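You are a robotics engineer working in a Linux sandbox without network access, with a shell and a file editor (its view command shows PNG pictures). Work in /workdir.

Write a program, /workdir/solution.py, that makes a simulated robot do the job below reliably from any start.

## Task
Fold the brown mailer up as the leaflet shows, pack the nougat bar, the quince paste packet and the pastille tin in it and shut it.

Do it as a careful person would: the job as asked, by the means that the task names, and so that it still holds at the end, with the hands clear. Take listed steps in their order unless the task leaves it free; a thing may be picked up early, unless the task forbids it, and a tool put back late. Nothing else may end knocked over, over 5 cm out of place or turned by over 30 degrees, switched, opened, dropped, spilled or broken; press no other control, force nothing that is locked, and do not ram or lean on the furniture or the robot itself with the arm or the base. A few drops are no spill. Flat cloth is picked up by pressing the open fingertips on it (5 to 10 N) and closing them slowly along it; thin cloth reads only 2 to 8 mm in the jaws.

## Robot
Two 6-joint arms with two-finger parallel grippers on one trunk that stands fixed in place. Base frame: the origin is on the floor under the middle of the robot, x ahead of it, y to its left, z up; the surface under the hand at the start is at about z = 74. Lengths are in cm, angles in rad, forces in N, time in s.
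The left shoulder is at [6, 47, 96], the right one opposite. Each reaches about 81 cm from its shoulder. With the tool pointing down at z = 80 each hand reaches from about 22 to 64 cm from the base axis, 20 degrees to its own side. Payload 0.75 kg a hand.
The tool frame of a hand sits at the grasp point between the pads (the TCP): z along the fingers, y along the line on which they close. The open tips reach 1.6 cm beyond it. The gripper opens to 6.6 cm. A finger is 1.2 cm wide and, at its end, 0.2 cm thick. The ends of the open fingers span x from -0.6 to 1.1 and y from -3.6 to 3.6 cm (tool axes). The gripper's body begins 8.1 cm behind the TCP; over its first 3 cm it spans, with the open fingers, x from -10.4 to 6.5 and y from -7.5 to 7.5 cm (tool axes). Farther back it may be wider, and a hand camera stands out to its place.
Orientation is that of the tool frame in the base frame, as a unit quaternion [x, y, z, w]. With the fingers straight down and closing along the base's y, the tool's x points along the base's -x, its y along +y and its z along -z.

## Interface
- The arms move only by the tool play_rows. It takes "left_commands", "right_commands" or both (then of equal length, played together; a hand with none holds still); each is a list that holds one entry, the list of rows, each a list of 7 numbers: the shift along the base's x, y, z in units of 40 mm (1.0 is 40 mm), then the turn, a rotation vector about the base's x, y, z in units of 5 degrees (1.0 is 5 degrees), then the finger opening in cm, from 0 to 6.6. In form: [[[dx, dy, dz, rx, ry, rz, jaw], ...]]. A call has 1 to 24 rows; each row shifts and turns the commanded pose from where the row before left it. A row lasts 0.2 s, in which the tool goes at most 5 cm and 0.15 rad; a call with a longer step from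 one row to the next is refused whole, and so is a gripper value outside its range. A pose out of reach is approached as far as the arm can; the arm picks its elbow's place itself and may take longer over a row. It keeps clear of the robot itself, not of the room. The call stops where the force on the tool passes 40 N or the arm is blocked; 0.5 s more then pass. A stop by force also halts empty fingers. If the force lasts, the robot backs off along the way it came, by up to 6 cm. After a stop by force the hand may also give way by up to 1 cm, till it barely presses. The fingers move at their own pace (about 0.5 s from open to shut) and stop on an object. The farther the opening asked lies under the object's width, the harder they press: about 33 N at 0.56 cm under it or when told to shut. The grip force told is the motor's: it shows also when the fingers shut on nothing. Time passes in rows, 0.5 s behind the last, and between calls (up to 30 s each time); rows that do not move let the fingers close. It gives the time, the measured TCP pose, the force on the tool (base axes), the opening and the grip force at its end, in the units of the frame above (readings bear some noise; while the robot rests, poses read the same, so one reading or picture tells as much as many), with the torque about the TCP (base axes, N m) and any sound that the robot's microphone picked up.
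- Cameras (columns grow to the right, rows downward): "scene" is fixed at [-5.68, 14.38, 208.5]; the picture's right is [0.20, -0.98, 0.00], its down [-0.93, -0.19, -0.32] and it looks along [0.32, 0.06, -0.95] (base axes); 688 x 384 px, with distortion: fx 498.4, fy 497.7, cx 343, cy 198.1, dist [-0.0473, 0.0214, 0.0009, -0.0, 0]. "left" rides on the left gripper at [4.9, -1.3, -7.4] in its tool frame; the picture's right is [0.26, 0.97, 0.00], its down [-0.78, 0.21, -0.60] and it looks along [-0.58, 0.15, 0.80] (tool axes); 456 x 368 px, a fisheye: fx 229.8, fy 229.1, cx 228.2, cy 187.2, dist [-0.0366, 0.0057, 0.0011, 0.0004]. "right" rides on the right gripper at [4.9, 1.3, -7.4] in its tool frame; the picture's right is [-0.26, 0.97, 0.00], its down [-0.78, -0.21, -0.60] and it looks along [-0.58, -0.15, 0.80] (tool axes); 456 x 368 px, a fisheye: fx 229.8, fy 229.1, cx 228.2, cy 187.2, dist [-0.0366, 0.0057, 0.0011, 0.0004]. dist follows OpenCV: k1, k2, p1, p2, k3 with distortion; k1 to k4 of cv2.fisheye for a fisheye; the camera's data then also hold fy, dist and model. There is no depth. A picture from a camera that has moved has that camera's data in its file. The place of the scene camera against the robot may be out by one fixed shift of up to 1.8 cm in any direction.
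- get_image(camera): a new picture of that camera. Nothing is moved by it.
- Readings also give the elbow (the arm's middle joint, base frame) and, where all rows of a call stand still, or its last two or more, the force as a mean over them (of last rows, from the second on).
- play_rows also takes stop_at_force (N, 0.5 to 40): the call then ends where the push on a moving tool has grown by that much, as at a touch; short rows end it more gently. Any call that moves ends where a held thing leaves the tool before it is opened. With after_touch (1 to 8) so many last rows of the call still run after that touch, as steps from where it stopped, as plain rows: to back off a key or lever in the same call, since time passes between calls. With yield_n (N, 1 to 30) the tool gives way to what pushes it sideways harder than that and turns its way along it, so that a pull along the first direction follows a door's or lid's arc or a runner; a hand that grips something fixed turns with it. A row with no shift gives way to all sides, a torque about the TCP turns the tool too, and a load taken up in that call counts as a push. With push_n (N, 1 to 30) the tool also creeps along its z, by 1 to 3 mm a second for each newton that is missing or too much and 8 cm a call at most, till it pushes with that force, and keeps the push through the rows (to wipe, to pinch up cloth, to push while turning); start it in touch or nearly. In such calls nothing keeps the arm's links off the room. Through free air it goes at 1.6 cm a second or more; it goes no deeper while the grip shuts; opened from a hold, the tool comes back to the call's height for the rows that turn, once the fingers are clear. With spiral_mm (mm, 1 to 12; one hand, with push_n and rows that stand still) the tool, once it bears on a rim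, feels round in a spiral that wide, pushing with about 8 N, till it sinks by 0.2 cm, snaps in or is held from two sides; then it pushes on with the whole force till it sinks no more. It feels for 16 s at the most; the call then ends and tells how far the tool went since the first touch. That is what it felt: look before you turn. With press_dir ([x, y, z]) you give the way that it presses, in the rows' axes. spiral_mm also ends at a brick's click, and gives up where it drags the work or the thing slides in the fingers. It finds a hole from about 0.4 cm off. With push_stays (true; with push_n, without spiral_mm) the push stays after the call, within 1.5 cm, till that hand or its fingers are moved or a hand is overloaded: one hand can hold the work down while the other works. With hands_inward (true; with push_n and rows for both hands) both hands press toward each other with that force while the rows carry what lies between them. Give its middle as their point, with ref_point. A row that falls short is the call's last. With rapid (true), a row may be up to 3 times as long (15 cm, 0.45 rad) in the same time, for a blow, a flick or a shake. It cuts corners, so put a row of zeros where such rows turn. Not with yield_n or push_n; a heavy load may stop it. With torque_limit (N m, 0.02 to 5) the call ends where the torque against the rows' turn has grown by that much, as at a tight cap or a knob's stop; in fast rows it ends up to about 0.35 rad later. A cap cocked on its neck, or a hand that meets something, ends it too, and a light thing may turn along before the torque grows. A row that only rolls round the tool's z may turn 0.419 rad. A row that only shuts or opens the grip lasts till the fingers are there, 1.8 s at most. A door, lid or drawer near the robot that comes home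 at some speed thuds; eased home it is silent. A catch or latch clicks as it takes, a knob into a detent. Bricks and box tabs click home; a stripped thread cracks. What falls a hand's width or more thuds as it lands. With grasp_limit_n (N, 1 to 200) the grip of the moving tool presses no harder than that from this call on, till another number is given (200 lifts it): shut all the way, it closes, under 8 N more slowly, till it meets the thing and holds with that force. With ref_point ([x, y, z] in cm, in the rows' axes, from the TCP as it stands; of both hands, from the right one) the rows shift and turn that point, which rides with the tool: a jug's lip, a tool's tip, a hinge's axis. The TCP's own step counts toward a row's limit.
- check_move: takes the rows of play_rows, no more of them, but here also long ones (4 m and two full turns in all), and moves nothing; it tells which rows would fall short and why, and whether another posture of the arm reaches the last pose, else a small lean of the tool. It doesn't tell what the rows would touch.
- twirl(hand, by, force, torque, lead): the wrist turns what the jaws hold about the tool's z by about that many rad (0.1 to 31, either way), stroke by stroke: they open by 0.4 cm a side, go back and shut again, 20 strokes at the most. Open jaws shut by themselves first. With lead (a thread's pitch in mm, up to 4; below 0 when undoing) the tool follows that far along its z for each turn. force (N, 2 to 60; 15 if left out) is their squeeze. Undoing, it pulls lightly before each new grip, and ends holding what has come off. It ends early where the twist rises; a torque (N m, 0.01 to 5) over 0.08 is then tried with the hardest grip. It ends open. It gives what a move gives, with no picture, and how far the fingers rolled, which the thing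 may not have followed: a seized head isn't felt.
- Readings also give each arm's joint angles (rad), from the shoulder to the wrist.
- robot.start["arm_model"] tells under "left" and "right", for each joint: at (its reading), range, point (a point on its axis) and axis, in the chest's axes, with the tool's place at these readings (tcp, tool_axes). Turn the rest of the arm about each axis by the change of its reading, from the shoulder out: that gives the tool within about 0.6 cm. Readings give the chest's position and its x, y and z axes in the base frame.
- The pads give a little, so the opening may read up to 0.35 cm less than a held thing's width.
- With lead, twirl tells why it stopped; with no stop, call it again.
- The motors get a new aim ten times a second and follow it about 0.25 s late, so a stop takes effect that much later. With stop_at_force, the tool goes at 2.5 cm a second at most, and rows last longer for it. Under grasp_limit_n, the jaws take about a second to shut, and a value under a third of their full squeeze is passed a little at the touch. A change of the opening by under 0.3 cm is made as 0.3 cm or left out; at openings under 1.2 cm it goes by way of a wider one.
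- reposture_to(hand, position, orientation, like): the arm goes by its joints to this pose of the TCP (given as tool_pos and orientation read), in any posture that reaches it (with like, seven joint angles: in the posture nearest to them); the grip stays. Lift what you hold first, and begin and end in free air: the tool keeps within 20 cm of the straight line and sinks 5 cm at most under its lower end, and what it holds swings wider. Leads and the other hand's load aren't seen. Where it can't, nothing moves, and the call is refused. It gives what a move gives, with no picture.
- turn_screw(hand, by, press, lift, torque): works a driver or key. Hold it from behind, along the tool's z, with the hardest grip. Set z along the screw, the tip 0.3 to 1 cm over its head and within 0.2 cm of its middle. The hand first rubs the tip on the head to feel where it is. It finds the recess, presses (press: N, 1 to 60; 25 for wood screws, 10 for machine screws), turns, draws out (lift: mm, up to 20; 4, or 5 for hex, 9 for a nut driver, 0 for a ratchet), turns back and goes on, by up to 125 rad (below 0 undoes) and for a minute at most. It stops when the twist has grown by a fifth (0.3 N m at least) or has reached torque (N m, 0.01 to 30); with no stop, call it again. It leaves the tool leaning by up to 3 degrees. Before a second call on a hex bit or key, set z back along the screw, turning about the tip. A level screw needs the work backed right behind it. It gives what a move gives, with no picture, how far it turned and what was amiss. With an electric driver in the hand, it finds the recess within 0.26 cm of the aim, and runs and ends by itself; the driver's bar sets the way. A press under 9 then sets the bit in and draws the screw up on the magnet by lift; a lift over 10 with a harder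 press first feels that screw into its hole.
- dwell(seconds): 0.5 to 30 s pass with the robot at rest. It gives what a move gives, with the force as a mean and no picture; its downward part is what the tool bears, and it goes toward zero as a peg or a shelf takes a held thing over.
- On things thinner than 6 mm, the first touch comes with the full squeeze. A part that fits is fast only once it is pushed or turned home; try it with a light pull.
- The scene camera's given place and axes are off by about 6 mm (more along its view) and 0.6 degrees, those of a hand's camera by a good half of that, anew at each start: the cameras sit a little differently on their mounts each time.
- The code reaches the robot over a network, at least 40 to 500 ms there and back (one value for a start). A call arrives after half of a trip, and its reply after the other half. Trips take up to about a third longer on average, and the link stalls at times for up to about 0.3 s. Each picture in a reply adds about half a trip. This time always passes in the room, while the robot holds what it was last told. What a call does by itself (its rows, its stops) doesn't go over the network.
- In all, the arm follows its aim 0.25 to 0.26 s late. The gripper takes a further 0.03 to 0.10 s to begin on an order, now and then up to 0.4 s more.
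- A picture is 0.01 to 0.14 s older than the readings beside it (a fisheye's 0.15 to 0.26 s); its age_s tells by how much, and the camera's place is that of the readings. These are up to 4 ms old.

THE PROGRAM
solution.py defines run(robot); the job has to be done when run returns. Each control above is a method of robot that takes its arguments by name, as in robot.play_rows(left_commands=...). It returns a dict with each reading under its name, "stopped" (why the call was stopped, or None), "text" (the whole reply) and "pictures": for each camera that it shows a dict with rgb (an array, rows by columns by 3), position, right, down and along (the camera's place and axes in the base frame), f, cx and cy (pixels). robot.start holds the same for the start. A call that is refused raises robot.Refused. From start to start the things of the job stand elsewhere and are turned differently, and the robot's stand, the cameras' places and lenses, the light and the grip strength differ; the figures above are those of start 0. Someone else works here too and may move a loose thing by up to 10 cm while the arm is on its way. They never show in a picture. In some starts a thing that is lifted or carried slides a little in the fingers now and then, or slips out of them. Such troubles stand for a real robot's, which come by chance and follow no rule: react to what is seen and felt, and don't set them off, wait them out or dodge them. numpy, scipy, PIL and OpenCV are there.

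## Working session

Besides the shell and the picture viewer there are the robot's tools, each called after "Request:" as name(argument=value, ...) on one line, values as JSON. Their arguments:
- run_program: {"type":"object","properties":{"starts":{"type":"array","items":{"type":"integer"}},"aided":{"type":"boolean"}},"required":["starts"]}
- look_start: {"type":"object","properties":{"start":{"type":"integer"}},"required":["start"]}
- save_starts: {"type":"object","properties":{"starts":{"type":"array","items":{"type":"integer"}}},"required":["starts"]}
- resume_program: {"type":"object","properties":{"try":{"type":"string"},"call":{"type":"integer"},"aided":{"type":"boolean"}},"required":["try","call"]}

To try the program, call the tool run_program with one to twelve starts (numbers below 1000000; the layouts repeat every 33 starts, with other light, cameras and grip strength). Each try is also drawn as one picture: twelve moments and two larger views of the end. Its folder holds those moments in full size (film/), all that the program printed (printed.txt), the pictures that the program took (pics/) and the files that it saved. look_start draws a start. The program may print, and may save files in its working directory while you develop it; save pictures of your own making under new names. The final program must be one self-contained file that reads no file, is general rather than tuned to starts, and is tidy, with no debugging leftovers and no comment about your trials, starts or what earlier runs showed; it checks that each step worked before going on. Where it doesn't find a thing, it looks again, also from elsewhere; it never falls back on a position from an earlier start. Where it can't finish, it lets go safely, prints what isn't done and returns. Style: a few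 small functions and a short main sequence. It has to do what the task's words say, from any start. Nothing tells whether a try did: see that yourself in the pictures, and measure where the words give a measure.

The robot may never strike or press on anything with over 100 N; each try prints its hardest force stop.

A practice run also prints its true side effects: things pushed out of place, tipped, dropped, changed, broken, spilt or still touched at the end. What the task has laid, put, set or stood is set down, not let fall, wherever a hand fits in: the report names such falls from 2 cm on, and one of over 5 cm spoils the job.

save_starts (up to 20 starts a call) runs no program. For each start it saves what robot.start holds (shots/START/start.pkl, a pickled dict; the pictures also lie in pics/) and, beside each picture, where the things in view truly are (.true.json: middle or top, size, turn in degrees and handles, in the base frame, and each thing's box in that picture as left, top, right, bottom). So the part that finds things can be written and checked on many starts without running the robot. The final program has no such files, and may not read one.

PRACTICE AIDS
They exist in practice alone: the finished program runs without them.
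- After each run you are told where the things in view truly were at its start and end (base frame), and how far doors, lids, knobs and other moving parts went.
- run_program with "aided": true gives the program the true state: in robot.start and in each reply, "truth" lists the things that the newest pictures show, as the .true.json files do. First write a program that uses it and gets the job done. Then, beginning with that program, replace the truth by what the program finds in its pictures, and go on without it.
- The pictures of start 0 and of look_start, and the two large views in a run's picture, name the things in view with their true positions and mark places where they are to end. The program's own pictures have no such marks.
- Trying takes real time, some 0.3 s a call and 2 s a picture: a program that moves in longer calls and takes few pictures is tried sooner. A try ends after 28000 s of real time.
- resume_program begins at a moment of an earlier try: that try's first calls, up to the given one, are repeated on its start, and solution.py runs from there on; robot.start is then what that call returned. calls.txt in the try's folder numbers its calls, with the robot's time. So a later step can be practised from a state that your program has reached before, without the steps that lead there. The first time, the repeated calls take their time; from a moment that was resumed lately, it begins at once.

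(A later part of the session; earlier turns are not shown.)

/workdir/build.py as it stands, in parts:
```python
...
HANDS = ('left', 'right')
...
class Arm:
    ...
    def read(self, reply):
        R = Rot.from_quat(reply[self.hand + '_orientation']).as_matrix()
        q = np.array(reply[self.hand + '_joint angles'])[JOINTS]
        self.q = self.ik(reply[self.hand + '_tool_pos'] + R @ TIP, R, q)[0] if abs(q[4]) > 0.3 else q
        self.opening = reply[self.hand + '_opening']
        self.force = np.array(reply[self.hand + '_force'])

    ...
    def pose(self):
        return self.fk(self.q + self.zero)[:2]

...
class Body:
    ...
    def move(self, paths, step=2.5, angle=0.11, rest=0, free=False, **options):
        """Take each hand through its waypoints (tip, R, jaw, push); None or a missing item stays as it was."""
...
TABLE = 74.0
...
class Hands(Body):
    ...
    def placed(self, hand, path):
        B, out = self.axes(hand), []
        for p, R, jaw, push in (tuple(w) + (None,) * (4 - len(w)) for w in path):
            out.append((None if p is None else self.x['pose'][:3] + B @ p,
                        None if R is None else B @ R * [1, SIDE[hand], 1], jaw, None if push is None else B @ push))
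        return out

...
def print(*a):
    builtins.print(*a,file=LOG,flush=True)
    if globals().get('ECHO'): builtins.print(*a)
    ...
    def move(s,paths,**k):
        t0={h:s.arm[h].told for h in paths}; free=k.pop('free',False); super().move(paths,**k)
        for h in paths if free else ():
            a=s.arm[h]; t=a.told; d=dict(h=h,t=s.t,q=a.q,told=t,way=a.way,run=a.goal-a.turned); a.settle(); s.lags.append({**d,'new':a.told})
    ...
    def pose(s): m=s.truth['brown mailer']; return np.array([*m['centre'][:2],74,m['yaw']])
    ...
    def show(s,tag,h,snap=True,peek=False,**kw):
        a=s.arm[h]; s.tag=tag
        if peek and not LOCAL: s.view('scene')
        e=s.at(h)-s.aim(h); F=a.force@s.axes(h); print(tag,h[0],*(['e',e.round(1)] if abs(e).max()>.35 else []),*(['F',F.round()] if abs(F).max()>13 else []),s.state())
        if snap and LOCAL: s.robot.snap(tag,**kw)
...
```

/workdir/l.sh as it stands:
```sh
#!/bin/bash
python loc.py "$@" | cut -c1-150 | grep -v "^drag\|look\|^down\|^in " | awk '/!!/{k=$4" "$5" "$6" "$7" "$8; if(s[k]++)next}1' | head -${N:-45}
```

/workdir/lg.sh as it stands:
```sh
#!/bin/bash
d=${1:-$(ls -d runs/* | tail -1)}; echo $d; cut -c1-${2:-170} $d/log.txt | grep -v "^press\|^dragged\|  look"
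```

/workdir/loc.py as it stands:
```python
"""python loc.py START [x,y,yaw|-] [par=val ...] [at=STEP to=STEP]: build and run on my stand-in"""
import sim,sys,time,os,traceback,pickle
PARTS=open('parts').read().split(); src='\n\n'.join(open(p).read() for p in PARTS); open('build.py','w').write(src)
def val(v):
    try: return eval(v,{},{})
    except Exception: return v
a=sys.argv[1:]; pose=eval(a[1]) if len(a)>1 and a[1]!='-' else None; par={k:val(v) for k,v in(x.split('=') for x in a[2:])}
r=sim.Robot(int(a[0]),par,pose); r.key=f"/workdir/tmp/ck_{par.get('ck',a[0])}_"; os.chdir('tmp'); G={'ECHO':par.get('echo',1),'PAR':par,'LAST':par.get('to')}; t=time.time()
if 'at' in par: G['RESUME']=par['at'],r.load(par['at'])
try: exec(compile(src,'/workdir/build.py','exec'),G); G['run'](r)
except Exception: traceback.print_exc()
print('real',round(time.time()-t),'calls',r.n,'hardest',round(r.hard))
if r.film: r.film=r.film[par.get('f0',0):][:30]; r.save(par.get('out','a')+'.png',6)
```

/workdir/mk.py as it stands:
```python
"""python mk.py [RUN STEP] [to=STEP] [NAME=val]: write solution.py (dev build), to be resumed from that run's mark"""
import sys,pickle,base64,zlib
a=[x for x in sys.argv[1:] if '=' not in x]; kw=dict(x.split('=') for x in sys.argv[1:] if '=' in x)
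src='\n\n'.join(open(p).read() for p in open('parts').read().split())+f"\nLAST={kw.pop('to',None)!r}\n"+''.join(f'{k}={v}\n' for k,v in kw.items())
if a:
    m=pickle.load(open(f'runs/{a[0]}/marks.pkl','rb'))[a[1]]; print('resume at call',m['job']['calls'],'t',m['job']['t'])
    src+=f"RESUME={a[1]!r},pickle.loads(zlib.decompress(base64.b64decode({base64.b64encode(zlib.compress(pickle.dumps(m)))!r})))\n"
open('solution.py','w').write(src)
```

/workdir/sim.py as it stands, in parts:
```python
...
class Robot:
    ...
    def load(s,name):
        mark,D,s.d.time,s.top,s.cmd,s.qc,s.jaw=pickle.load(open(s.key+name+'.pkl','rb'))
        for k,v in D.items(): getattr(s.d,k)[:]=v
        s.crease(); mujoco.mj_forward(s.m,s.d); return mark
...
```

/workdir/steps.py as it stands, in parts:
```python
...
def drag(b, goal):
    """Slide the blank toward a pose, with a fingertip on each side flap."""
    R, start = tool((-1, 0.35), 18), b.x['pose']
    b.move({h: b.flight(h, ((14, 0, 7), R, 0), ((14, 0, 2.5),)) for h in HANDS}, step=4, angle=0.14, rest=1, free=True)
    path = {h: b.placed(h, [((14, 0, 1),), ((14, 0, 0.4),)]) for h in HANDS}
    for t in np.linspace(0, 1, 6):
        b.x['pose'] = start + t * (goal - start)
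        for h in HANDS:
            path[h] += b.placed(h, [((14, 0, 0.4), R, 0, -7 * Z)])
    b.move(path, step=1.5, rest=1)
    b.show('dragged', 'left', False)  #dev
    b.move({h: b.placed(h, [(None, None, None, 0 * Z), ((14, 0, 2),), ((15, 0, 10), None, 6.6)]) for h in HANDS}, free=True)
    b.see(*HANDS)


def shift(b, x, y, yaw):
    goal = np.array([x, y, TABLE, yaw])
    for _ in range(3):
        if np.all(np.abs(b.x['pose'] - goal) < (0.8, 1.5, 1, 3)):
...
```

View /workdir/tmp/a.png

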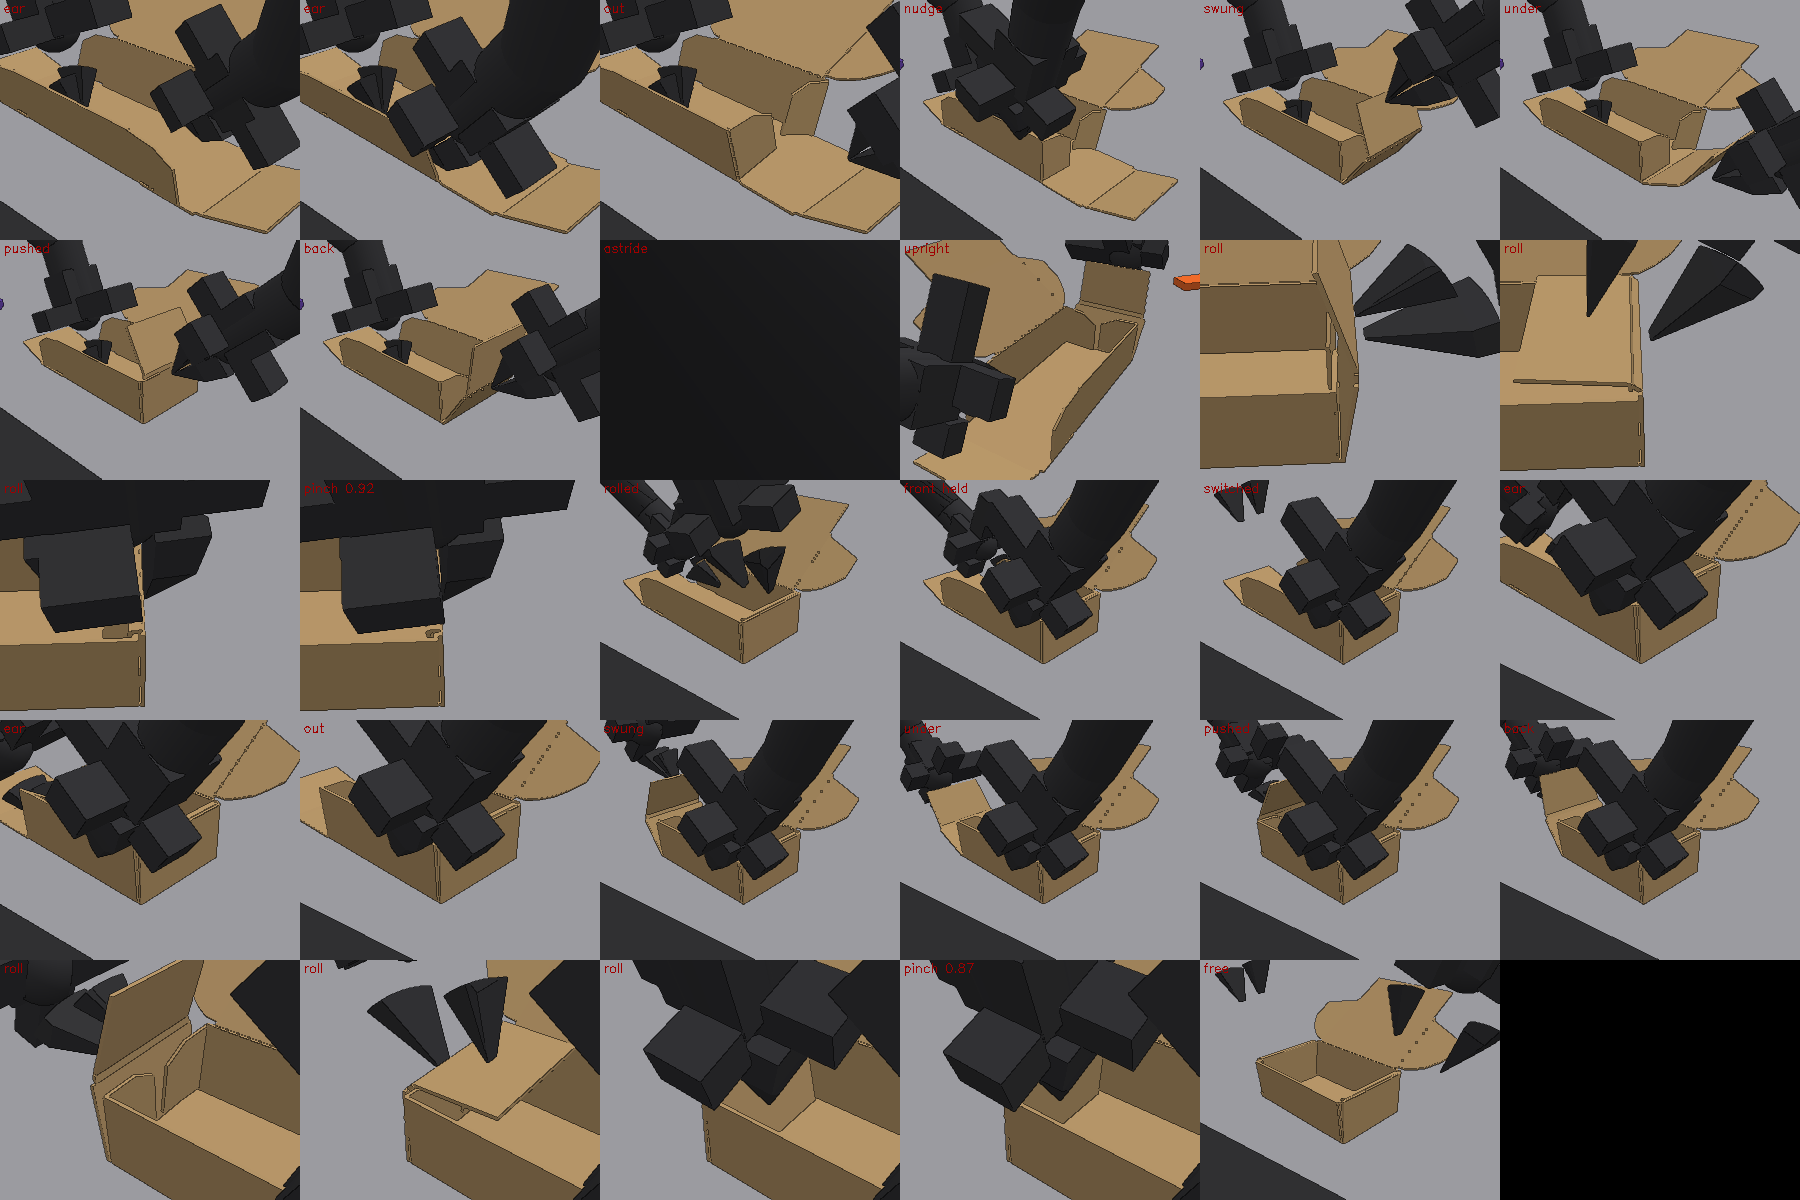

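```bash
cd /workdir && python - <<'E'
s=open('steps.py').read()
s=s.replace("""    b.move(path, step=1.5, rest=1)
    b.show('dragged', 'left', False)  #dev
    b.move({h: b.placed(h, [(None, None, None, 0 * Z), ((14, 0, 2),), ((15, 0, 10), None, 6.6)]) for h in HANDS}, free=True)
""","""    try:
        b.move(path, step=1.5, rest=1)
    except Failed as why:
        print(why)
        ends = [b.arm[h].pose()[0] for h in HANDS]
        b.x['pose'] = np.r_[np.mean(ends, 0)[:2], TABLE, np.degrees(np.arctan2(*(ends[1] - ends[0])[1::-1]))]
    b.show('dragged', 'left', False)  #dev
    b.move({h: b.placed(h, [(None, None, None, 0 * Z), ((14, 0, 2),), ((15, 0, 10), None, 6.6)]) for h in HANDS}, free=True)
""")
open('steps.py','w').write(s)
E
N=20 ./l.sh 6 - to=place ck=t; python mk.py
```

```text
== place 0 0
calib [0.04 0.31 0.   0.34] [ 0.05  0.09 -0.2  -0.02  1.3   1.  ] [ 0.46  0.99 -0.84  0.21  0.57 -0.81]
   !! call 12: force in row 5
a move was stopped: force in row 5
== sides 22 30
time 30.1
real 14 calls 22 hardest 40
```

Request:
run_program(starts=[6,26,39,59,92], aided=true)

```text
start 6: the program ran to its end; ended at 92 s after 59 calls; force stops 0; side effects: treat box lid is still touched; picture: runs/029_start6/film.png
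truly, at the start (base frame, cm): brown mailer middle [34.0, 12.4, 74.1], turned -94.0 degrees; nougat bar middle [26.1, 46.5, 74.8], turned 12.0 degrees; brown mailer inside top [34.4, 12.4, 74.3], turned -94.0 degrees; quince paste packet middle [24.4, -17.4, 74.8], turned -137.0 degrees; pastille tin middle [40.6, 44.3, 74.8], turned 46.0 degrees; brown mailer right outer wall middle [33.2, -0.1, 74.1], turned to -0.0 degrees (shut 90.0, open 0.0); brown mailer right front ear middle [24.5, 1.5, 74.1], turned to -0.0 degrees (shut 90.0, open 0.0); brown mailer right wall top middle [33.0, -3.7, 74.1], turned to 0.0 degrees (shut 90.0, open 0.0); brown mailer right inner wall middle [32.7, -7.2, 74.1], turned to 0.0 degrees (shut 90.0, open 0.0); brown mailer front wall middle [25.1, 13.0, 74.1], turned to 0.0 degrees (shut 90.0, open 0.0); brown mailer right back ear middle [42.0, 0.4, 74.1], turned to 0.0 degrees (shut 90.0, open 0.0); brown mailer back wall middle [42.9, 11.9, 74.1], turned to -0.0 degrees (shut 90.0, open 0.0); brown mailer left inner wall middle [35.3, 32.1, 74.1], turned to 0.0 degrees (shut 90.0, open 0.0); brown mailer right lid wing middle [51.0, 0.7, 74.1], turned to 0.0 degrees (shut 90.0, open 0.0); brown mailer left front ear middle [26.0, 24.5, 74.1], turned to -0.0 degrees (shut 90.0, open 0.0); brown mailer left outer wall middle [34.8, 25.0, 74.1], turned to -0.0 degrees (shut 90.0, open 0.0)
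truly, at the end (base frame, cm): brown mailer middle [31.9, -0.1, 74.2], turned -95.0 degrees; nougat bar middle [26.1, 46.5, 74.8], turned 12.0 degrees; brown mailer inside top [32.3, -0.1, 74.3], turned -95.0 degrees; quince paste packet middle [19.8, -22.7, 74.8], turned -153.0 degrees; pastille tin middle [40.6, 44.3, 74.8], turned 46.0 degrees; brown mailer right lid wing middle [48.6, -12.0, 74.8], turned to 14.6 degrees (shut 90.0, open 0.0); brown mailer lid middle [49.5, -1.5, 74.1], turned to 0.0 degrees (shut 90.0, open 0.0); brown mailer right back ear middle [39.7, -12.3, 74.2], turned to 0.1 degrees (shut 90.0, open 0.0); brown mailer tuck flap middle [57.8, -2.2, 74.2], turned to 0.1 degrees (shut 90.0, open 0.0); brown mailer back wall middle [40.8, -0.8, 74.2], turned to -0.0 degrees (shut 90.0, open 0.0); brown mailer left inner wall middle [33.5, 19.4, 75.2], turned to 19.3 degrees (shut 90.0, open 0.0); brown mailer left wall top middle [33.2, 16.0, 74.2], turned to -0.0 degrees (shut 90.0, open 0.0); brown mailer left outer wall middle [32.9, 12.5, 74.2], turned to -0.0 degrees (shut 90.0, open 0.0); brown mailer left front ear middle [24.1, 12.1, 74.2], turned to 0.0 degrees (shut 90.0, open 0.0); brown mailer left back ear middle [41.6, 10.7, 74.2], turned to 0.0 degrees (shut 90.0, open 0.0); brown mailer right outer wall middle [30.8, -12.6, 74.2], turned to 0.0 degrees (shut 90.0, open 0.0)
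truly, parts that move: brown mailer right outer wall turns from 90 (shut) to 0 (open) degrees: -0 at the start, -0 to -0 on the way, 0 at the end; brown mailer right front ear turns from 90 (shut) to 0 (open) degrees: -0 at the start, -0 to -0 on the way, 0 at the end; brown mailer right wall top turns from 90 (shut) to 0 (open) degrees: 0 at the start, -0.1 to 0.3 on the way, -0.1 at the end; brown mailer right inner wall turns from 90 (shut) to 0 (open) degrees: 0 at the start, 0 to 45 on the way, 18.4 at the end; brown mailer front wall turns from 90 (shut) to 0 (open) degrees: 0 at the start, 0 to 0 on the way, 0 at the end; brown mailer right back ear turns from 90 (shut) to 0 (open) degrees: 0 at the start, 0 to 0.1 on the way, 0.1 at the end; brown mailer back wall turns from 90 (shut) to 0 (open) degrees: -0 at the start, -0 to -0 on the way, -0 at the end; brown mailer left inner wall turns from 90 (shut) to 0 (open) degrees: 0 at the start, 0 to 45.9 on the way, 19.3 at the end

start 26: the program ran to its end; ended at 113 s after 74 calls; force stops 0; side effects: none; picture: runs/029_start26/film.png
truly, at the start (base frame, cm): brown mailer middle [35.4, 8.8, 74.1], turned -106.0 degrees; nougat bar middle [24.3, 36.8, 74.8], turned -24.0 degrees; brown mailer inside top [35.8, 8.7, 74.3], turned -106.0 degrees; quince paste packet middle [24.2, -23.4, 74.8], turned -14.0 degrees; pastille tin middle [45.0, 44.9, 74.8], turned -174.0 degrees; brown mailer right outer wall middle [31.8, -3.3, 74.1], turned to -0.0 degrees (shut 90.0, open 0.0); brown mailer right back ear middle [40.6, -4.7, 74.1], turned to 0.0 degrees (shut 90.0, open 0.0); brown mailer right wall top middle [30.8, -6.7, 74.1], turned to 0.0 degrees (shut 90.0, open 0.0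); brown mailer right inner wall middle [29.8, -10.1, 74.1], turned to 0.0 degrees (shut 90.0, open 0.0); brown mailer left inner wall middle [41.0, 27.7, 74.1], turned to 0.0 degrees (shut 90.0, open 0.0); brown mailer right front ear middle [23.7, 0.2, 74.1], turned to -0.0 degrees (shut 90.0, open 0.0); brown mailer back wall middle [43.9, 6.3, 74.1], turned to -0.0 degrees (shut 90.0, open 0.0); brown mailer right lid wing middle [49.3, -6.4, 74.1], turned to 0.0 degrees (shut 90.0, open 0.0); brown mailer left wall top middle [40.0, 24.3, 74.1], turned to 0.0 degrees (shut 90.0, open 0.0); brown mailer left front ear middle [30.2, 22.3, 74.1], turned to -0.0 degrees (shut 90.0, open 0.0); brown mailer left outer wall middle [38.9, 20.9, 74.1], turned to -0.0 degrees (shut 90.0, open 0.0)
truly, at the end (base frame, cm): brown mailer middle [39.1, 1.9, 74.2], turned -93.0 degrees; nougat bar middle [24.3, 36.8, 74.8], turned -24.0 degrees; brown mailer inside top [39.5, 1.9, 74.3], turned -93.0 degrees; quince paste packet middle [20.0, -27.8, 74.8], turned -14.0 degrees; pastille tin middle [45.0, 44.9, 74.8], turned -174.0 degrees; brown mailer right front ear middle [30.0, -9.2, 75.0], turned to 0.0 degrees (shut 90.0, open 0.0); brown mailer front wall middle [30.4, 2.3, 75.0], turned to 15.5 degrees (shut 90.0, open 0.0); brown mailer right outer wall middle [38.6, -10.7, 74.2], turned to 0.0 degrees (shut 90.0, open 0.0); brown mailer right wall top middle [38.4, -14.2, 74.2], turned to 0.1 degrees (shut 90.0, open 0.0); brown mailer left inner wall middle [40.0, 21.5, 75.2], turned to 18.5 degrees (shut 90.0, open 0.0); brown mailer right inner wall middle [38.2, -17.6, 75.1], turned to 17.1 degrees (shut 90.0, open 0.0); brown mailer left wall top middle [39.9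, 18.1, 74.2], turned to 0.1 degrees (shut 90.0, open 0.0); brown mailer left outer wall middle [39.7, 14.5, 74.2], turned to 0.0 degrees (shut 90.0, open 0.0); brown mailer right back ear middle [47.4, -10.0, 74.2], turned to 0.1 degrees (shut 90.0, open 0.0); brown mailer left front ear middle [31.0, 13.8, 75.0], turned to 0.0 degrees (shut 90.0, open 0.0); brown mailer back wall middle [48.0, 1.5, 74.2], turned to -0.0 degrees (shut 90.0, open 0.0)
truly, parts that move: brown mailer right outer wall turns from 90 (shut) to 0 (open) degrees: -0 at the start, -0 to -0 on the way, 0 at the end; brown mailer right back ear turns from 90 (shut) to 0 (open) degrees: 0 at the start, 0 to 0.1 on the way, 0.1 at the end; brown mailer right wall top turns from 90 (shut) to 0 (open) degrees: 0 at the start, -0.3 to 0.3 on the way, 0.1 at the end; brown mailer right inner wall turns from 90 (shut) to 0 (open) degrees: 0 at the start, 0 to 44.7 on the way, 17.1 at the end; brown mailer left inner wall turns from 90 (shut) to 0 (open) degrees: 0 at the start, 0 to 44.8 on the way, 18.5 at the end; brown mailer right front ear turns from 90 (shut) to 0 (open) degrees: -0 at the start, -0 to -0 on the way, 0 at the end; brown mailer back wall turns from 90 (shut) to 0 (open) degrees: -0 at the start, -0 to -0 on the way, -0 at the end; brown mailer right lid wing turns from 90 (shut) to 0 (open) degrees: 0 at the start, 0 to 36.9 on the way, 12.6 at the end

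start 39: the program ran to its end; ended at 130 s after 84 calls; force stops 0; side effects: none; picture: runs/029_start39/film.png
truly, at the start (base frame, cm): brown mailer middle [34.0, 12.4, 74.1], turned -94.0 degrees; nougat bar middle [26.1, 46.5, 74.8], turned 12.0 degrees; brown mailer inside top [34.4, 12.4, 74.3], turned -94.0 degrees; quince paste packet middle [24.4, -17.4, 74.8], turned -137.0 degrees; pastille tin middle [40.6, 44.3, 74.8], turned 46.0 degrees; brown mailer right front ear middle [24.5, 1.5, 74.1], turned to -0.0 degrees (shut 90.0, open 0.0); brown mailer right outer wall middle [33.2, -0.1, 74.1], turned to -0.0 degrees (shut 90.0, open 0.0); brown mailer right wall top middle [33.0, -3.7, 74.1], turned to 0.0 degrees (shut 90.0, open 0.0); brown mailer front wall middle [25.1, 13.0, 74.1], turned to 0.0 degrees (shut 90.0, open 0.0); brown mailer right inner wall middle [32.7, -7.2, 74.1], turned to 0.0 degrees (shut 90.0, open 0.0); brown mailer right back ear middle [42.0, 0.4, 74.1], turned to 0.0 degrees (shut 90.0, open 0.0); brown mailer back wall middle [42.9, 11.9, 74.1], turned to -0.0 degrees (shut 90.0, open 0.0); brown mailer left inner wall middle [35.3, 32.1, 74.1], turned to 0.0 degrees (shut 90.0, open 0.0); brown mailer left wall top middle [35.0, 28.6, 74.1], turned to 0.0 degrees (shut 90.0, open 0.0); brown mailer left front ear middle [26.0, 24.5, 74.1], turned to -0.0 degrees (shut 90.0, open 0.0); brown mailer left outer wall middle [34.8, 25.0, 74.1], turned to -0.0 degrees (shut 90.0, open 0.0)
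truly, at the end (base frame, cm): brown mailer middle [31.9, 2.2, 74.2], turned -94.0 degrees; nougat bar middle [26.1, 46.5, 74.8], turned 12.0 degrees; brown mailer inside top [32.3, 2.2, 74.3], turned -94.0 degrees; quince paste packet middle [20.0, -20.8, 74.8], turned -147.0 degrees; pastille tin middle [40.6, 44.3, 74.8], turned 46.0 degrees; brown mailer right lid wing middle [48.7, -9.7, 74.2], turned to 0.9 degrees (shut 90.0, open 0.0); brown mailer left inner wall middle [33.3, 21.7, 75.1], turned to 19.0 degrees (shut 90.0, open 0.0); brown mailer right back ear middle [39.8, -9.9, 74.2], turned to 0.2 degrees (shut 90.0, open 0.0); brown mailer left wall top middle [33.1, 18.3, 74.2], turned to -1.4 degrees (shut 90.0, open 0.0); brown mailer left outer wall middle [32.8, 14.8, 74.2], turned to 0.1 degrees (shut 90.0, open 0.0); brown mailer lid middle [49.5, 0.9, 74.1], turned to 0.0 degrees (shut 90.0, open 0.0); brown mailer tuck flap middle [57.8, 0.3, 74.2], turned to 0.0 degrees (shut 90.0, open 0.0); brown mailer left back ear middle [41.5, 13.0, 74.2], turned to 0.0 degrees (shut 90.0, open 0.0); brown mailer left front ear middle [24.0, 14.3, 74.2], turned to 0.0 degrees (shut 90.0, open 0.0); brown mailer back wall middle [40.8, 1.5, 74.1], turned to 0.0 degrees (shut 90.0, open 0.0); brown mailer right outer wall middle [31.0, -10.4, 74.2], turned to 0.0 degrees (shut 90.0, open 0.0)
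truly, parts that move: brown mailer right front ear turns from 90 (shut) to 0 (open) degrees: -0 at the start, -0 to 0.1 on the way, 0.1 at the end; brown mailer right outer wall turns from 90 (shut) to 0 (open) degrees: -0 at the start, -0.1 to 0.1 on the way, 0 at the end; brown mailer right wall top turns from 90 (shut) to 0 (open) degrees: 0 at the start, -0.1 to 0.2 on the way, -0.1 at the end; brown mailer front wall turns from 90 (shut) to 0 (open) degrees: 0 at the start, -0.1 to 0 on the way, -0.1 at the end; brown mailer right inner wall turns from 90 (shut) to 0 (open) degrees: 0 at the start, 0 to 45.4 on the way, 18.9 at the end; brown mailer right back ear turns from 90 (shut) to 0 (open) degrees: 0 at the start, 0 to 0.2 on the way, 0.2 at the end; brown mailer back wall turns from 90 (shut) to 0 (open) degrees: -0 at the start, -0 to -0 on the way, 0 at the end; brown mailer left inner wall turns from 90 (shut) to 0 (open) degrees: 0 at the start, 0 to 47 on the way, 19 at the end

start 59: the program ran to its end; ended at 127 s after 88 calls; force stops 0; side effects: treat box is still touched; treat box front is still touched; picture: runs/029_start59/film.png
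truly, at the start (base frame, cm): brown mailer middle [35.4, 8.8, 74.1], turned -106.0 degrees; nougat bar middle [24.3, 36.8, 74.8], turned -24.0 degrees; brown mailer inside top [35.8, 8.7, 74.3], turned -106.0 degrees; quince paste packet middle [24.2, -23.4, 74.8], turned -14.0 degrees; pastille tin middle [45.0, 44.9, 74.8], turned -174.0 degrees; brown mailer right outer wall middle [31.8, -3.3, 74.1], turned to -0.0 degrees (shut 90.0, open 0.0); brown mailer right front ear middle [23.7, 0.2, 74.1], turned to -0.0 degrees (shut 90.0, open 0.0); brown mailer right wall top middle [30.8, -6.7, 74.1], turned to 0.0 degrees (shut 90.0, open 0.0); brown mailer right inner wall middle [29.8, -10.1, 74.1], turned to 0.0 degrees (shut 90.0, open 0.0); brown mailer right back ear middle [40.6, -4.7, 74.1], turned to 0.0 degrees (shut 90.0, open 0.0); brown mailer front wall middle [26.9, 11.3, 74.1], turned to 0.0 degrees (shut 90.0, open 0.0); brown mailer back wall middle [43.9, 6.3, 74.1], turned to -0.0 degrees (shut 90.0, open 0.0); brown mailer left front ear middle [30.2, 22.3, 74.1], turned to -0.0 degrees (shut 90.0, open 0.0); brown mailer left inner wall middle [41.0, 27.7, 74.1], turned to 0.0 degrees (shut 90.0, open 0.0); brown mailer left wall top middle [40.0, 24.3, 74.1], turned to 0.0 degrees (shut 90.0, open 0.0); brown mailer right lid wing middle [49.3, -6.4, 74.1], turned to 0.0 degrees (shut 90.0, open 0.0)
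truly, at the end (base frame, cm): brown mailer middle [39.0, 1.6, 74.2], turned -92.0 degrees; nougat bar middle [24.3, 36.8, 74.8], turned -24.0 degrees; brown mailer inside top [39.4, 1.6, 74.3], turned -92.0 degrees; quince paste packet middle [23.2, -22.7, 74.8], turned -9.0 degrees; pastille tin middle [45.0, 44.9, 74.8], turned -174.0 degrees; brown mailer right front ear middle [29.8, -9.5, 74.4], turned to 0.0 degrees (shut 90.0, open 0.0); brown mailer front wall middle [30.1, 2.0, 74.4], turned to 4.1 degrees (shut 90.0, open 0.0); brown mailer right outer wall middle [38.5, -11.0, 74.2], turned to 0.0 degrees (shut 90.0, open 0.0); brown mailer right wall top middle [38.4, -14.5, 74.2], turned to 0.1 degrees (shut 90.0, open 0.0); brown mailer left inner wall middle [39.7, 21.1, 75.3], turned to 19.6 degrees (shut 90.0, open 0.0); brown mailer left wall top middle [39.6, 17.8, 74.2], turned to 0.2 degrees (shut 90.0, open 0.0); brown mailer right inner wall middle [38.2, -17.9, 75.1], turned to 17.3 degrees (shut 90.0, open 0.0); brown mailer left outer wall middle [39.4, 14.2, 74.2], turned to 0.1 degrees (shut 90.0, open 0.0); brown mailer right back ear middle [47.3, -10.2, 74.2], turned to 0.1 degrees (shut 90.0, open 0.0); brown mailer back wall middle [47.9, 1.3, 74.2], turned to -0.1 degrees (shut 90.0, open 0.0); brown mailer left front ear middle [30.7, 13.5, 74.4], turned to 0.0 degrees (shut 90.0, open 0.0)
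truly, parts that move: brown mailer right outer wall turns from 90 (shut) to 0 (open) degrees: -0 at the start, -0 to -0 on the way, 0 at the end; brown mailer right front ear turns from 90 (shut) to 0 (open) degrees: -0 at the start, -0 to -0 on the way, 0 at the end; brown mailer right wall top turns from 90 (shut) to 0 (open) degrees: 0 at the start, -0.3 to 0.3 on the way, 0.1 at the end; brown mailer right inner wall turns from 90 (shut) to 0 (open) degrees: 0 at the start, 0 to 44.8 on the way, 17.3 at the end; brown mailer right back ear turns from 90 (shut) to 0 (open) degrees: 0 at the start, 0 to 0.1 on the way, 0.1 at the end; brown mailer front wall turns from 90 (shut) to 0 (open) degrees: 0 at the start, 0 to 4.1 on the way, 4.1 at the end; brown mailer back wall turns from 90 (shut) to 0 (open) degrees: -0 at the start, -0.1 to -0 on the way, -0.1 at the end; brown mailer left front ear turns from 90 (shut) to 0 (open) degrees: -0 at the start, -0 to -0 on the way, 0 at the end

start 92: the program ran to its end; ended at 73 s after 64 calls; force stops 3, the hardest at 53 N; side effects: none; picture: runs/029_start92/film.png
truly, at the start (base frame, cm): brown mailer middle [35.4, 8.8, 74.1], turned -106.0 degrees; nougat bar middle [24.3, 36.8, 74.8], turned -24.0 degrees; brown mailer inside top [35.8, 8.7, 74.3], turned -106.0 degrees; quince paste packet middle [24.2, -23.4, 74.8], turned -14.0 degrees; pastille tin middle [45.0, 44.9, 74.8], turned -174.0 degrees; brown mailer right outer wall middle [31.8, -3.3, 74.1], turned to -0.0 degrees (shut 90.0, open 0.0); brown mailer right wall top middle [30.8, -6.7, 74.1], turned to 0.0 degrees (shut 90.0, open 0.0); brown mailer right front ear middle [23.7, 0.2, 74.1], turned to -0.0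 degrees (shut 90.0, open 0.0); brown mailer right inner wall middle [29.8, -10.1, 74.1], turned to 0.0 degrees (shut 90.0, open 0.0); brown mailer left inner wall middle [41.0, 27.7, 74.1], turned to 0.0 degrees (shut 90.0, open 0.0); brown mailer right back ear middle [40.6, -4.7, 74.1], turned to 0.0 degrees (shut 90.0, open 0.0); brown mailer left wall top middle [40.0, 24.3, 74.1], turned to 0.0 degrees (shut 90.0, open 0.0); brown mailer left front ear middle [30.2, 22.3, 74.1], turned to -0.0 degrees (shut 90.0, open 0.0); brown mailer front wall middle [26.9, 11.3, 74.1], turned to 0.0 degrees (shut 90.0, open 0.0); brown mailer left outer wall middle [38.9, 20.9, 74.1], turned to -0.0 degrees (shut 90.0, open 0.0); brown mailer back wall middle [43.9, 6.3, 74.1], turned to -0.0 degrees (shut 90.0, open 0.0)
truly, at the end (base frame, cm): brown mailer middle [32.5, 2.0, 74.2], turned -99.0 degrees; nougat bar middle [24.3, 36.8, 74.8], turned -24.0 degrees; brown mailer inside top [32.9, 1.9, 74.3], turned -99.0 degrees; quince paste packet middle [23.4, -20.8, 75.0], turned -59.0 degrees; pastille tin middle [45.0, 44.9, 74.8], turned -174.0 degrees; brown mailer right inner wall middle [29.4, -17.5, 74.1], turned to 0.1 degrees (shut 90.0, open 0.0); brown mailer right wall top middle [29.9, -14.0, 74.2], turned to -0.1 degrees (shut 90.0, open 0.0); brown mailer right outer wall middle [30.5, -10.5, 74.2], turned to 0.0 degrees (shut 90.0, open 0.0); brown mailer left inner wall middle [35.7, 21.3, 75.0], turned to 16.1 degrees (shut 90.0, open 0.0); brown mailer left wall top middle [35.1, 17.9, 74.2], turned to -1.1 degrees (shut 90.0, open 0.0); brown mailer left outer wall middle [34.6, 14.4, 74.2], turned to 0.1 degrees (shut 90.0, open 0.0); brown mailer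 right back ear middle [39.3, -10.8, 74.2], turned to 0.0 degrees (shut 90.0, open 0.0); brown mailer right front ear middle [22.0, -8.0, 74.2], turned to 0.0 degrees (shut 90.0, open 0.0); brown mailer left front ear middle [25.7, 14.7, 74.2], turned to 0.0 degrees (shut 90.0, open 0.0); brown mailer left back ear middle [43.0, 11.9, 74.2], turned to 0.0 degrees (shut 90.0, open 0.0); brown mailer right lid wing middle [48.3, -11.3, 74.2], turned to 0.0 degrees (shut 90.0, open 0.0)
truly, parts that move: brown mailer right outer wall turns from 90 (shut) to 0 (open) degrees: -0 at the start, -0 to -0 on the way, 0 at the end; brown mailer right wall top turns from 90 (shut) to 0 (open) degrees: 0 at the start, -0.1 to 0.1 on the way, -0.1 at the end; brown mailer right front ear turns from 90 (shut) to 0 (open) degrees: -0 at the start, -0 to -0 on the way, 0 at the end; brown mailer right inner wall turns from 90 (shut) to 0 (open) degrees: 0 at the start, 0 to 0.1 on the way, 0.1 at the end; brown mailer left inner wall turns from 90 (shut) to 0 (open) degrees: 0 at the start, 0 to 41.3 on the way, 16.1 at the end; brown mailer right back ear turns from 90 (shut) to 0 (open) degrees: 0 at the start, 0 to 0 on the way, 0 at the end; brown mailer left wall top turns from 90 (shut) to 0 (open) degrees: 0 at the start, -1.1 to 3.6 on the way, -1.1 at the end; brown mailer left front ear turns from 90 (shut) to 0 (open) degrees: -0 at the start, -0 to -0 on the way, 0 at the end
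```

```bash
cd /workdir; for s in 6 26 39 59 92; do ./lg.sh runs/029_start$s 190; done
```

```text
runs/029_start6
== place 0 0
calib [ 0.15  0.06  0.   -0.04] [ 1.57  0.18  0.19 -4.01 -1.8   3.08] [-0.61  0.31 -0.72  0.78  1.7  -0.53]
== sides 24 33
  crease left inner (4, 18)
   touch jaw 6.59 out -0.33 z 0.02 F [ 7. -8.  5.] box[-0.2  0.5 -1.1] 
   shut jaw 6.3 out -0.05 z -0.00 F [ 9. -6. 13.] box[-0.2  0.5 -1.1] 
   top jaw 6.11 out -2.12 z 4.54 F [ 13. -10.  24.] box[-0.2  0.6 -1.1] Li=46
off l  Li=19
  crease right inner (4, 18)
   touch jaw 6.61 out 0.68 z 0.11 F [26. -7. 22.]  
   shut jaw 6.22 out 0.02 z 0.11 F [15. -7. 18.] box[-0.2 -0.4  0.3] 
   top jaw 5.78 out -2.39 z 4.58 F [16. -7. 19.] box[-0.1 -0.5 -0.7] Ri=45
off r  Ri=18
  crease right wing (4, 18)
   touch jaw 6.59 out 0.46 z 0.10 F [ 19. -11.  13.]  
   shut jaw 6.38 out 0.23 z 0.07 F [12. -5. 15.]  
   top jaw 5.63 out -1.43 z 3.56 F [17. -9. 18.]  Rw=39
TEXT ["right hand out of reach, approached as far as the arm can: row 1 (row 1: the arm can't take that pose from this posture; short by 0.0 cm and 0.07 rad)"]
FAILED a move was stopped: out of reach
failed r  Rw=15
time 91.2
runs/029_start26
== place 0 0
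calib [-0.09 -0.73 -0.   -0.97] [ 0.84  0.34 -0.76  0.52 -0.16 -1.32] [-0.54 -0.56  1.17 -1.39  1.65  2.43]
== sides 18 27
  crease left inner (4, 18)
   touch jaw 6.6 out 0.17 z 0.01 F [10. -8.  6.]  
   shut jaw 6.33 out 0.06 z 0.01 F [ 7. -6. 10.]  
   top jaw 6.04 out -1.98 z 4.35 F [ 12. -11.  24.]  Li=45
off l  Li=18
  crease right inner (4, 18)
   touch jaw 6.6 out 0.04 z 0.09 F [ 7. -3.  4.]  
   shut jaw 6.31 out -0.20 z 0.07 F [ 6. -2. 11.]  
   top jaw 6.03 out -2.20 z 4.57 F [17. -4. 26.]  Ri=45
off r  Ri=17
  crease right wing (4, 18)
   touch jaw 6.6 out 0.11 z 0.08 F [13. -6.  8.]  
   shut jaw 6.33 out 0.03 z 0.04 F [10. -4. 16.]  
   top jaw 5.19 out -1.53 z 3.39 F [15. -5. 16.]  Rw=37
off r e [ 0.1 -0.  -0.7]  Rw=13
== crease 56 83
  crease front (16, 28, 0.8)
   touch jaw 6.6 out -0.67 z 0.13 F [ 6. -6.  7.] box[-0.9 -0.2 -0.4] 
   shut jaw 6.21 out -0.19 z 0.06 F [ 6. -7. 11.] box[-1.  -0.2 -0.4] 
   top jaw 6.0 out -2.00 z 4.30 F [ 13. -12.  29.] box[-0.9 -0.1 -1.4] F=41
TEXT ["right hand out of reach, approached as far as the arm can: row 1 (row 1: the arm can't take that pose from this posture; short by 0.0 cm and 0.105 rad)"]
FAILED a move was stopped: out of reach
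failed r box[-1.  -0.1 -0.4] F=16
time 112.5
runs/029_start39
== place 0 0
calib [ 0.52  0.02  0.   -0.21] [ 1.49  0.31 -0.35 -3.64 -1.73  3.03] [-0.9   0.58 -1.15  0.63  1.9  -0.77]
== sides 24 34
  crease left inner (4, 18)
   touch jaw 6.6 out 0.23 z 0.08 F [11. -8.  8.]  
   shut jaw 6.39 out -0.03 z 0.11 F [ 8. -6. 14.]  
   top jaw 6.17 out -2.13 z 4.66 F [11. -9. 24.]  Li=47
off l  Li=19
  crease right inner (4, 18)
   touch jaw 6.6 out 0.67 z 0.08 F [ 24. -10.  22.]  
   shut jaw 6.11 out -0.13 z 0.08 F [13. -6. 16.]  
   top jaw 5.86 out -2.31 z 4.54 F [16. -7. 23.] box[-0.  -0.4 -1.4] Ri=45
off r  Ri=19
  crease right wing (4, 18)
   touch jaw 6.6 out 0.10 z 0.10 F [ 18. -11.  12.]  
   shut jaw 6.32 out 0.04 z 0.09 F [12. -4. 14.]  
the right hand cannot reach [50. -9. 76.] 0.0 [ 0.98  1.23  0.66 -0.84  1.47  1.04]
off r F [  9. -14.   1.]  
  crease right wing (6, 21)
   touch jaw 6.6 out 0.22 z 0.08 F [16. -9.  9.]  
   shut jaw 6.42 out 0.15 z 0.09 F [ 9. -3. 13.]  
the right hand cannot reach [50. -9. 76.] 0.0 [ 0.98  1.24  0.65 -0.84  1.47  1.04]
off r F [  9. -14.   0.]  
  crease right wing (5, 18)
   touch jaw 6.6 out 0.24 z 0.09 F [ 18. -13.  14.]  
   shut jaw 6.35 out 0.07 z 0.07 F [12. -6. 15.]  
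the right hand cannot reach [50. -9. 76.] 0.0 [ 0.98  1.24  0.65 -0.84  1.47  1.04]
off r F [ 10. -14.   1.]  
FAILED the right wing panel could not be lifted
failed r F [ 10. -14.   1.]  
time 128.1
runs/029_start59
== place 0 0
calib [ 0.   -0.53  0.   -0.64] [ 0.4   0.06 -0.28  0.6  -0.48 -1.6 ] [-0.56 -0.34  0.58 -1.35  1.66  2.3 ]
== sides 25 33
  crease left inner (4, 18)
   touch jaw 6.59 out -0.27 z 0.07 F [ 7. -8.  3.] box[-0.   0.4  0.1] 
   shut jaw 6.34 out -0.08 z 0.04 F [ 6. -2. 11.] box[-0.   0.4  0.1] 
   top jaw 6.02 out -2.02 z 4.38 F [ 12. -12.  23.] box[0.1 0.4 1.1] Li=45
off l  Li=20
  crease right inner (4, 18)
   touch jaw 6.59 out -0.88 z 0.24 F [ 7. -2.  5.] box[-0.7 -1.2  1.1] 
   shut jaw 6.15 out -0.44 z 0.16 F [11. -2. 14.] box[-0.7 -1.2  2.1] 
   top jaw 6.01 out -2.61 z 4.57 F [13. -3. 19.] box[-0.5 -1.4  1.1] Ri=45
off r e [-0.5 -0.1  0.2]  Ri=17
  crease right wing (4, 18)
   touch jaw 6.59 out -0.02 z 0.17 F [11. -5.  6.]  
   shut jaw 6.22 out -0.18 z 0.14 F [10. -3. 12.]  
   top jaw 5.35 out -1.53 z 3.42 F [17. -7. 19.]  Rw=37
off r e [-0.1  0.1 -0.7]  Rw=13
== crease 63 90
  crease front (12, 23, 0.8)
   touch jaw 6.59 out -0.02 z 0.22 F [ 10. -11.  13.]  
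   shut jaw 6.22 out -0.31 z 0.17 F [-3. -2. 10.] box[-0.4  0.2 -0.2] 
   top jaw 4.0 out -3.43 z 2.99 F [ 5. -5. 21.]  
TEXT ["right hand out of reach, approached as far as the arm can: row 1 (row 1: the arm can't take that pose from this posture; short by 0.0 cm and 0.07 rad)"]
FAILED a move was stopped: out of reach
failed r box[-0.6  0.1 -1.2] F=4
time 126.8
runs/029_start92
== place 0 0
calib [-0.05 -0.41  0.   -0.77] [ 0.35 -0.08 -0.15  0.45 -0.38 -1.92] [-0.39 -0.34  0.71 -1.47  1.5   2.54]
== sides 18 25
  crease left inner (4, 18)
   touch jaw 6.6 out 0.46 z 0.11 F [ 16. -12.  15.]  
   shut jaw 6.29 out 0.39 z 0.07 F [11. -5. 20.]  
   top jaw 5.95 out -2.12 z 4.53 F [10. -8. 14.]  Li=41 Lt=4
off l  Li=16 Lt=-1
  crease right inner (4, 18)
a move was stopped: stopped in row 5 (right hand): the force on the tool passed its limit at 53 N (the readings are from after the stop); the commanded pose is now the measured one
off r  
  crease right inner (6, 21)
a move was stopped: stopped in row 8 (right hand): the force on the tool passed its limit at 40 N (the readings are from after the stop); the commanded pose is now the measured one
off r  
  crease right inner (5, 18)
   touch jaw 6.6 out 1.08 z 0.09 F [ 26. -11.  28.]  
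a move was stopped: stopped in row 1 (right hand): the force on the tool passed its limit at 40 N (the readings are from after the stop); the commanded pose is now the measured one
off r  
FAILED the right inner panel could not be lifted
failed r  
time 72.1
```

```bash
cd /workdir && tail -8 runs/029_start26/calls.txt | cut -c1-600; tail -5 runs/029_start6/calls.txt | cut -c1-600; ls runs/029_start26 runs/029_start26/pics | head -60; python - <<'E'
import pickle
st=pickle.load(open('shots/6/start.pkl','rb')); print(st['arm_model']['right']['range'])
E
```

```text
67 100.7 s get_image
68 100.8 s get_image
69 101.0 s get_image
70 103.5 s play_rows
71 105.3 s play_rows
72 110.3 s play_rows
73 112.5 s play_rows
74 112.6 s get_image
55 83.0 s play_rows
56 84.9 s play_rows
57 89.2 s play_rows
58 91.2 s play_rows
59 91.4 s get_image
runs/029_start26:
calls.txt
film
film.png
log.txt
marks.pkl
pics
printed.txt
solution.py
views.pkl

runs/029_start26/pics:
000_left.json
000_left.png
000_right.json
000_right.png
000_scene.json
000_scene.png
002_left.json
002_left.png
003_right.json
003_right.png
006_left.json
006_left.png
007_right.json
007_right.png
011_left.json
011_left.png
012_right.json
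012_right.png
013_scene.json
013_scene.png
019_scene.json
019_scene.png
020_scene.json
020_scene.png
021_left.json
021_left.png
022_right.json
022_right.png
024_scene.json
024_scene.png
025_scene.json
025_scene.png
026_left.json
026_left.png
034_scene.json
034_scene.png
035_scene.json
035_scene.png
036_left.json
036_left.png
040_scene.json
040_scene.png
041_scene.json
041_scene.png
042_right.json
042_right.png
050_scene.json
050_scene.png
[[-3.05433, 3.05433], [-1.81514, 1.22173], [0.0, 0.0], [0.03491, 3.10669], [-3.05433, 3.05433], [-1.8326, 2.19911], [-3.05433, 3.05433]]
```

```bash
cd /workdir && grep -h -B3 -A3 "can't take that pose" runs/0*/log.txt | cut -c1-220 | head -70
```

```text
pressed r p [ 6.8 -2.9  0.8] e [-0.1  0.   0.8] F [ 8. -1. 10.] box [41.4, 7.2, 74.1] -89 t0 
rest r p [ 7.  -9.7  3.3] e [-0.1 -0.9 -0.3] F [-17.  10.  -4.] box [41.4, 7.3, 74.1] -89 t0 
hold l p [-7.8  0.4  0.9] e [0.4 0.6 0.1] F [ -9. -13.  24.] box [42.4, 6.6, 74.1] -90 t0 
STOP ["row 13 (row 13: the arm can't take that pose from this posture; short by 0.5 cm and 0.07 rad)"]
FAILED the right hand cannot reach [33. -2. 73.] 0.0 [ 1.44  1.26  1.38  1.46 -1.51 -0.51]
time 97.9
--
   touch jaw 6.6 out -0.67 z 0.13 F [ 6. -6.  7.] box[-0.9 -0.2 -0.4] 
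   shut jaw 6.21 out -0.19 z 0.06 F [ 6. -7. 11.] box[-1.  -0.2 -0.4] 
   top jaw 6.0 out -2.00 z 4.30 F [ 13. -12.  29.] box[-0.9 -0.1 -1.4] F=41
TEXT ["right hand out of reach, approached as far as the arm can: row 1 (row 1: the arm can't take that pose from this posture; short by 0.0 cm and 0.105 rad)"]
FAILED a move was stopped: out of reach
failed r box[-1.  -0.1 -0.4] F=16
time 112.5
--
   touch jaw 6.59 out -0.02 z 0.22 F [ 10. -11.  13.]  
   shut jaw 6.22 out -0.31 z 0.17 F [-3. -2. 10.] box[-0.4  0.2 -0.2] 
   top jaw 4.0 out -3.43 z 2.99 F [ 5. -5. 21.]  
TEXT ["right hand out of reach, approached as far as the arm can: row 1 (row 1: the arm can't take that pose from this posture; short by 0.0 cm and 0.07 rad)"]
FAILED a move was stopped: out of reach
failed r box[-0.6  0.1 -1.2] F=4
time 126.8
--
   touch jaw 6.59 out 0.46 z 0.10 F [ 19. -11.  13.]  
   shut jaw 6.38 out 0.23 z 0.07 F [12. -5. 15.]  
   top jaw 5.63 out -1.43 z 3.56 F [17. -9. 18.]  Rw=39
TEXT ["right hand out of reach, approached as far as the arm can: row 1 (row 1: the arm can't take that pose from this posture; short by 0.0 cm and 0.07 rad)"]
FAILED a move was stopped: out of reach
failed r  Rw=15
time 91.2
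```

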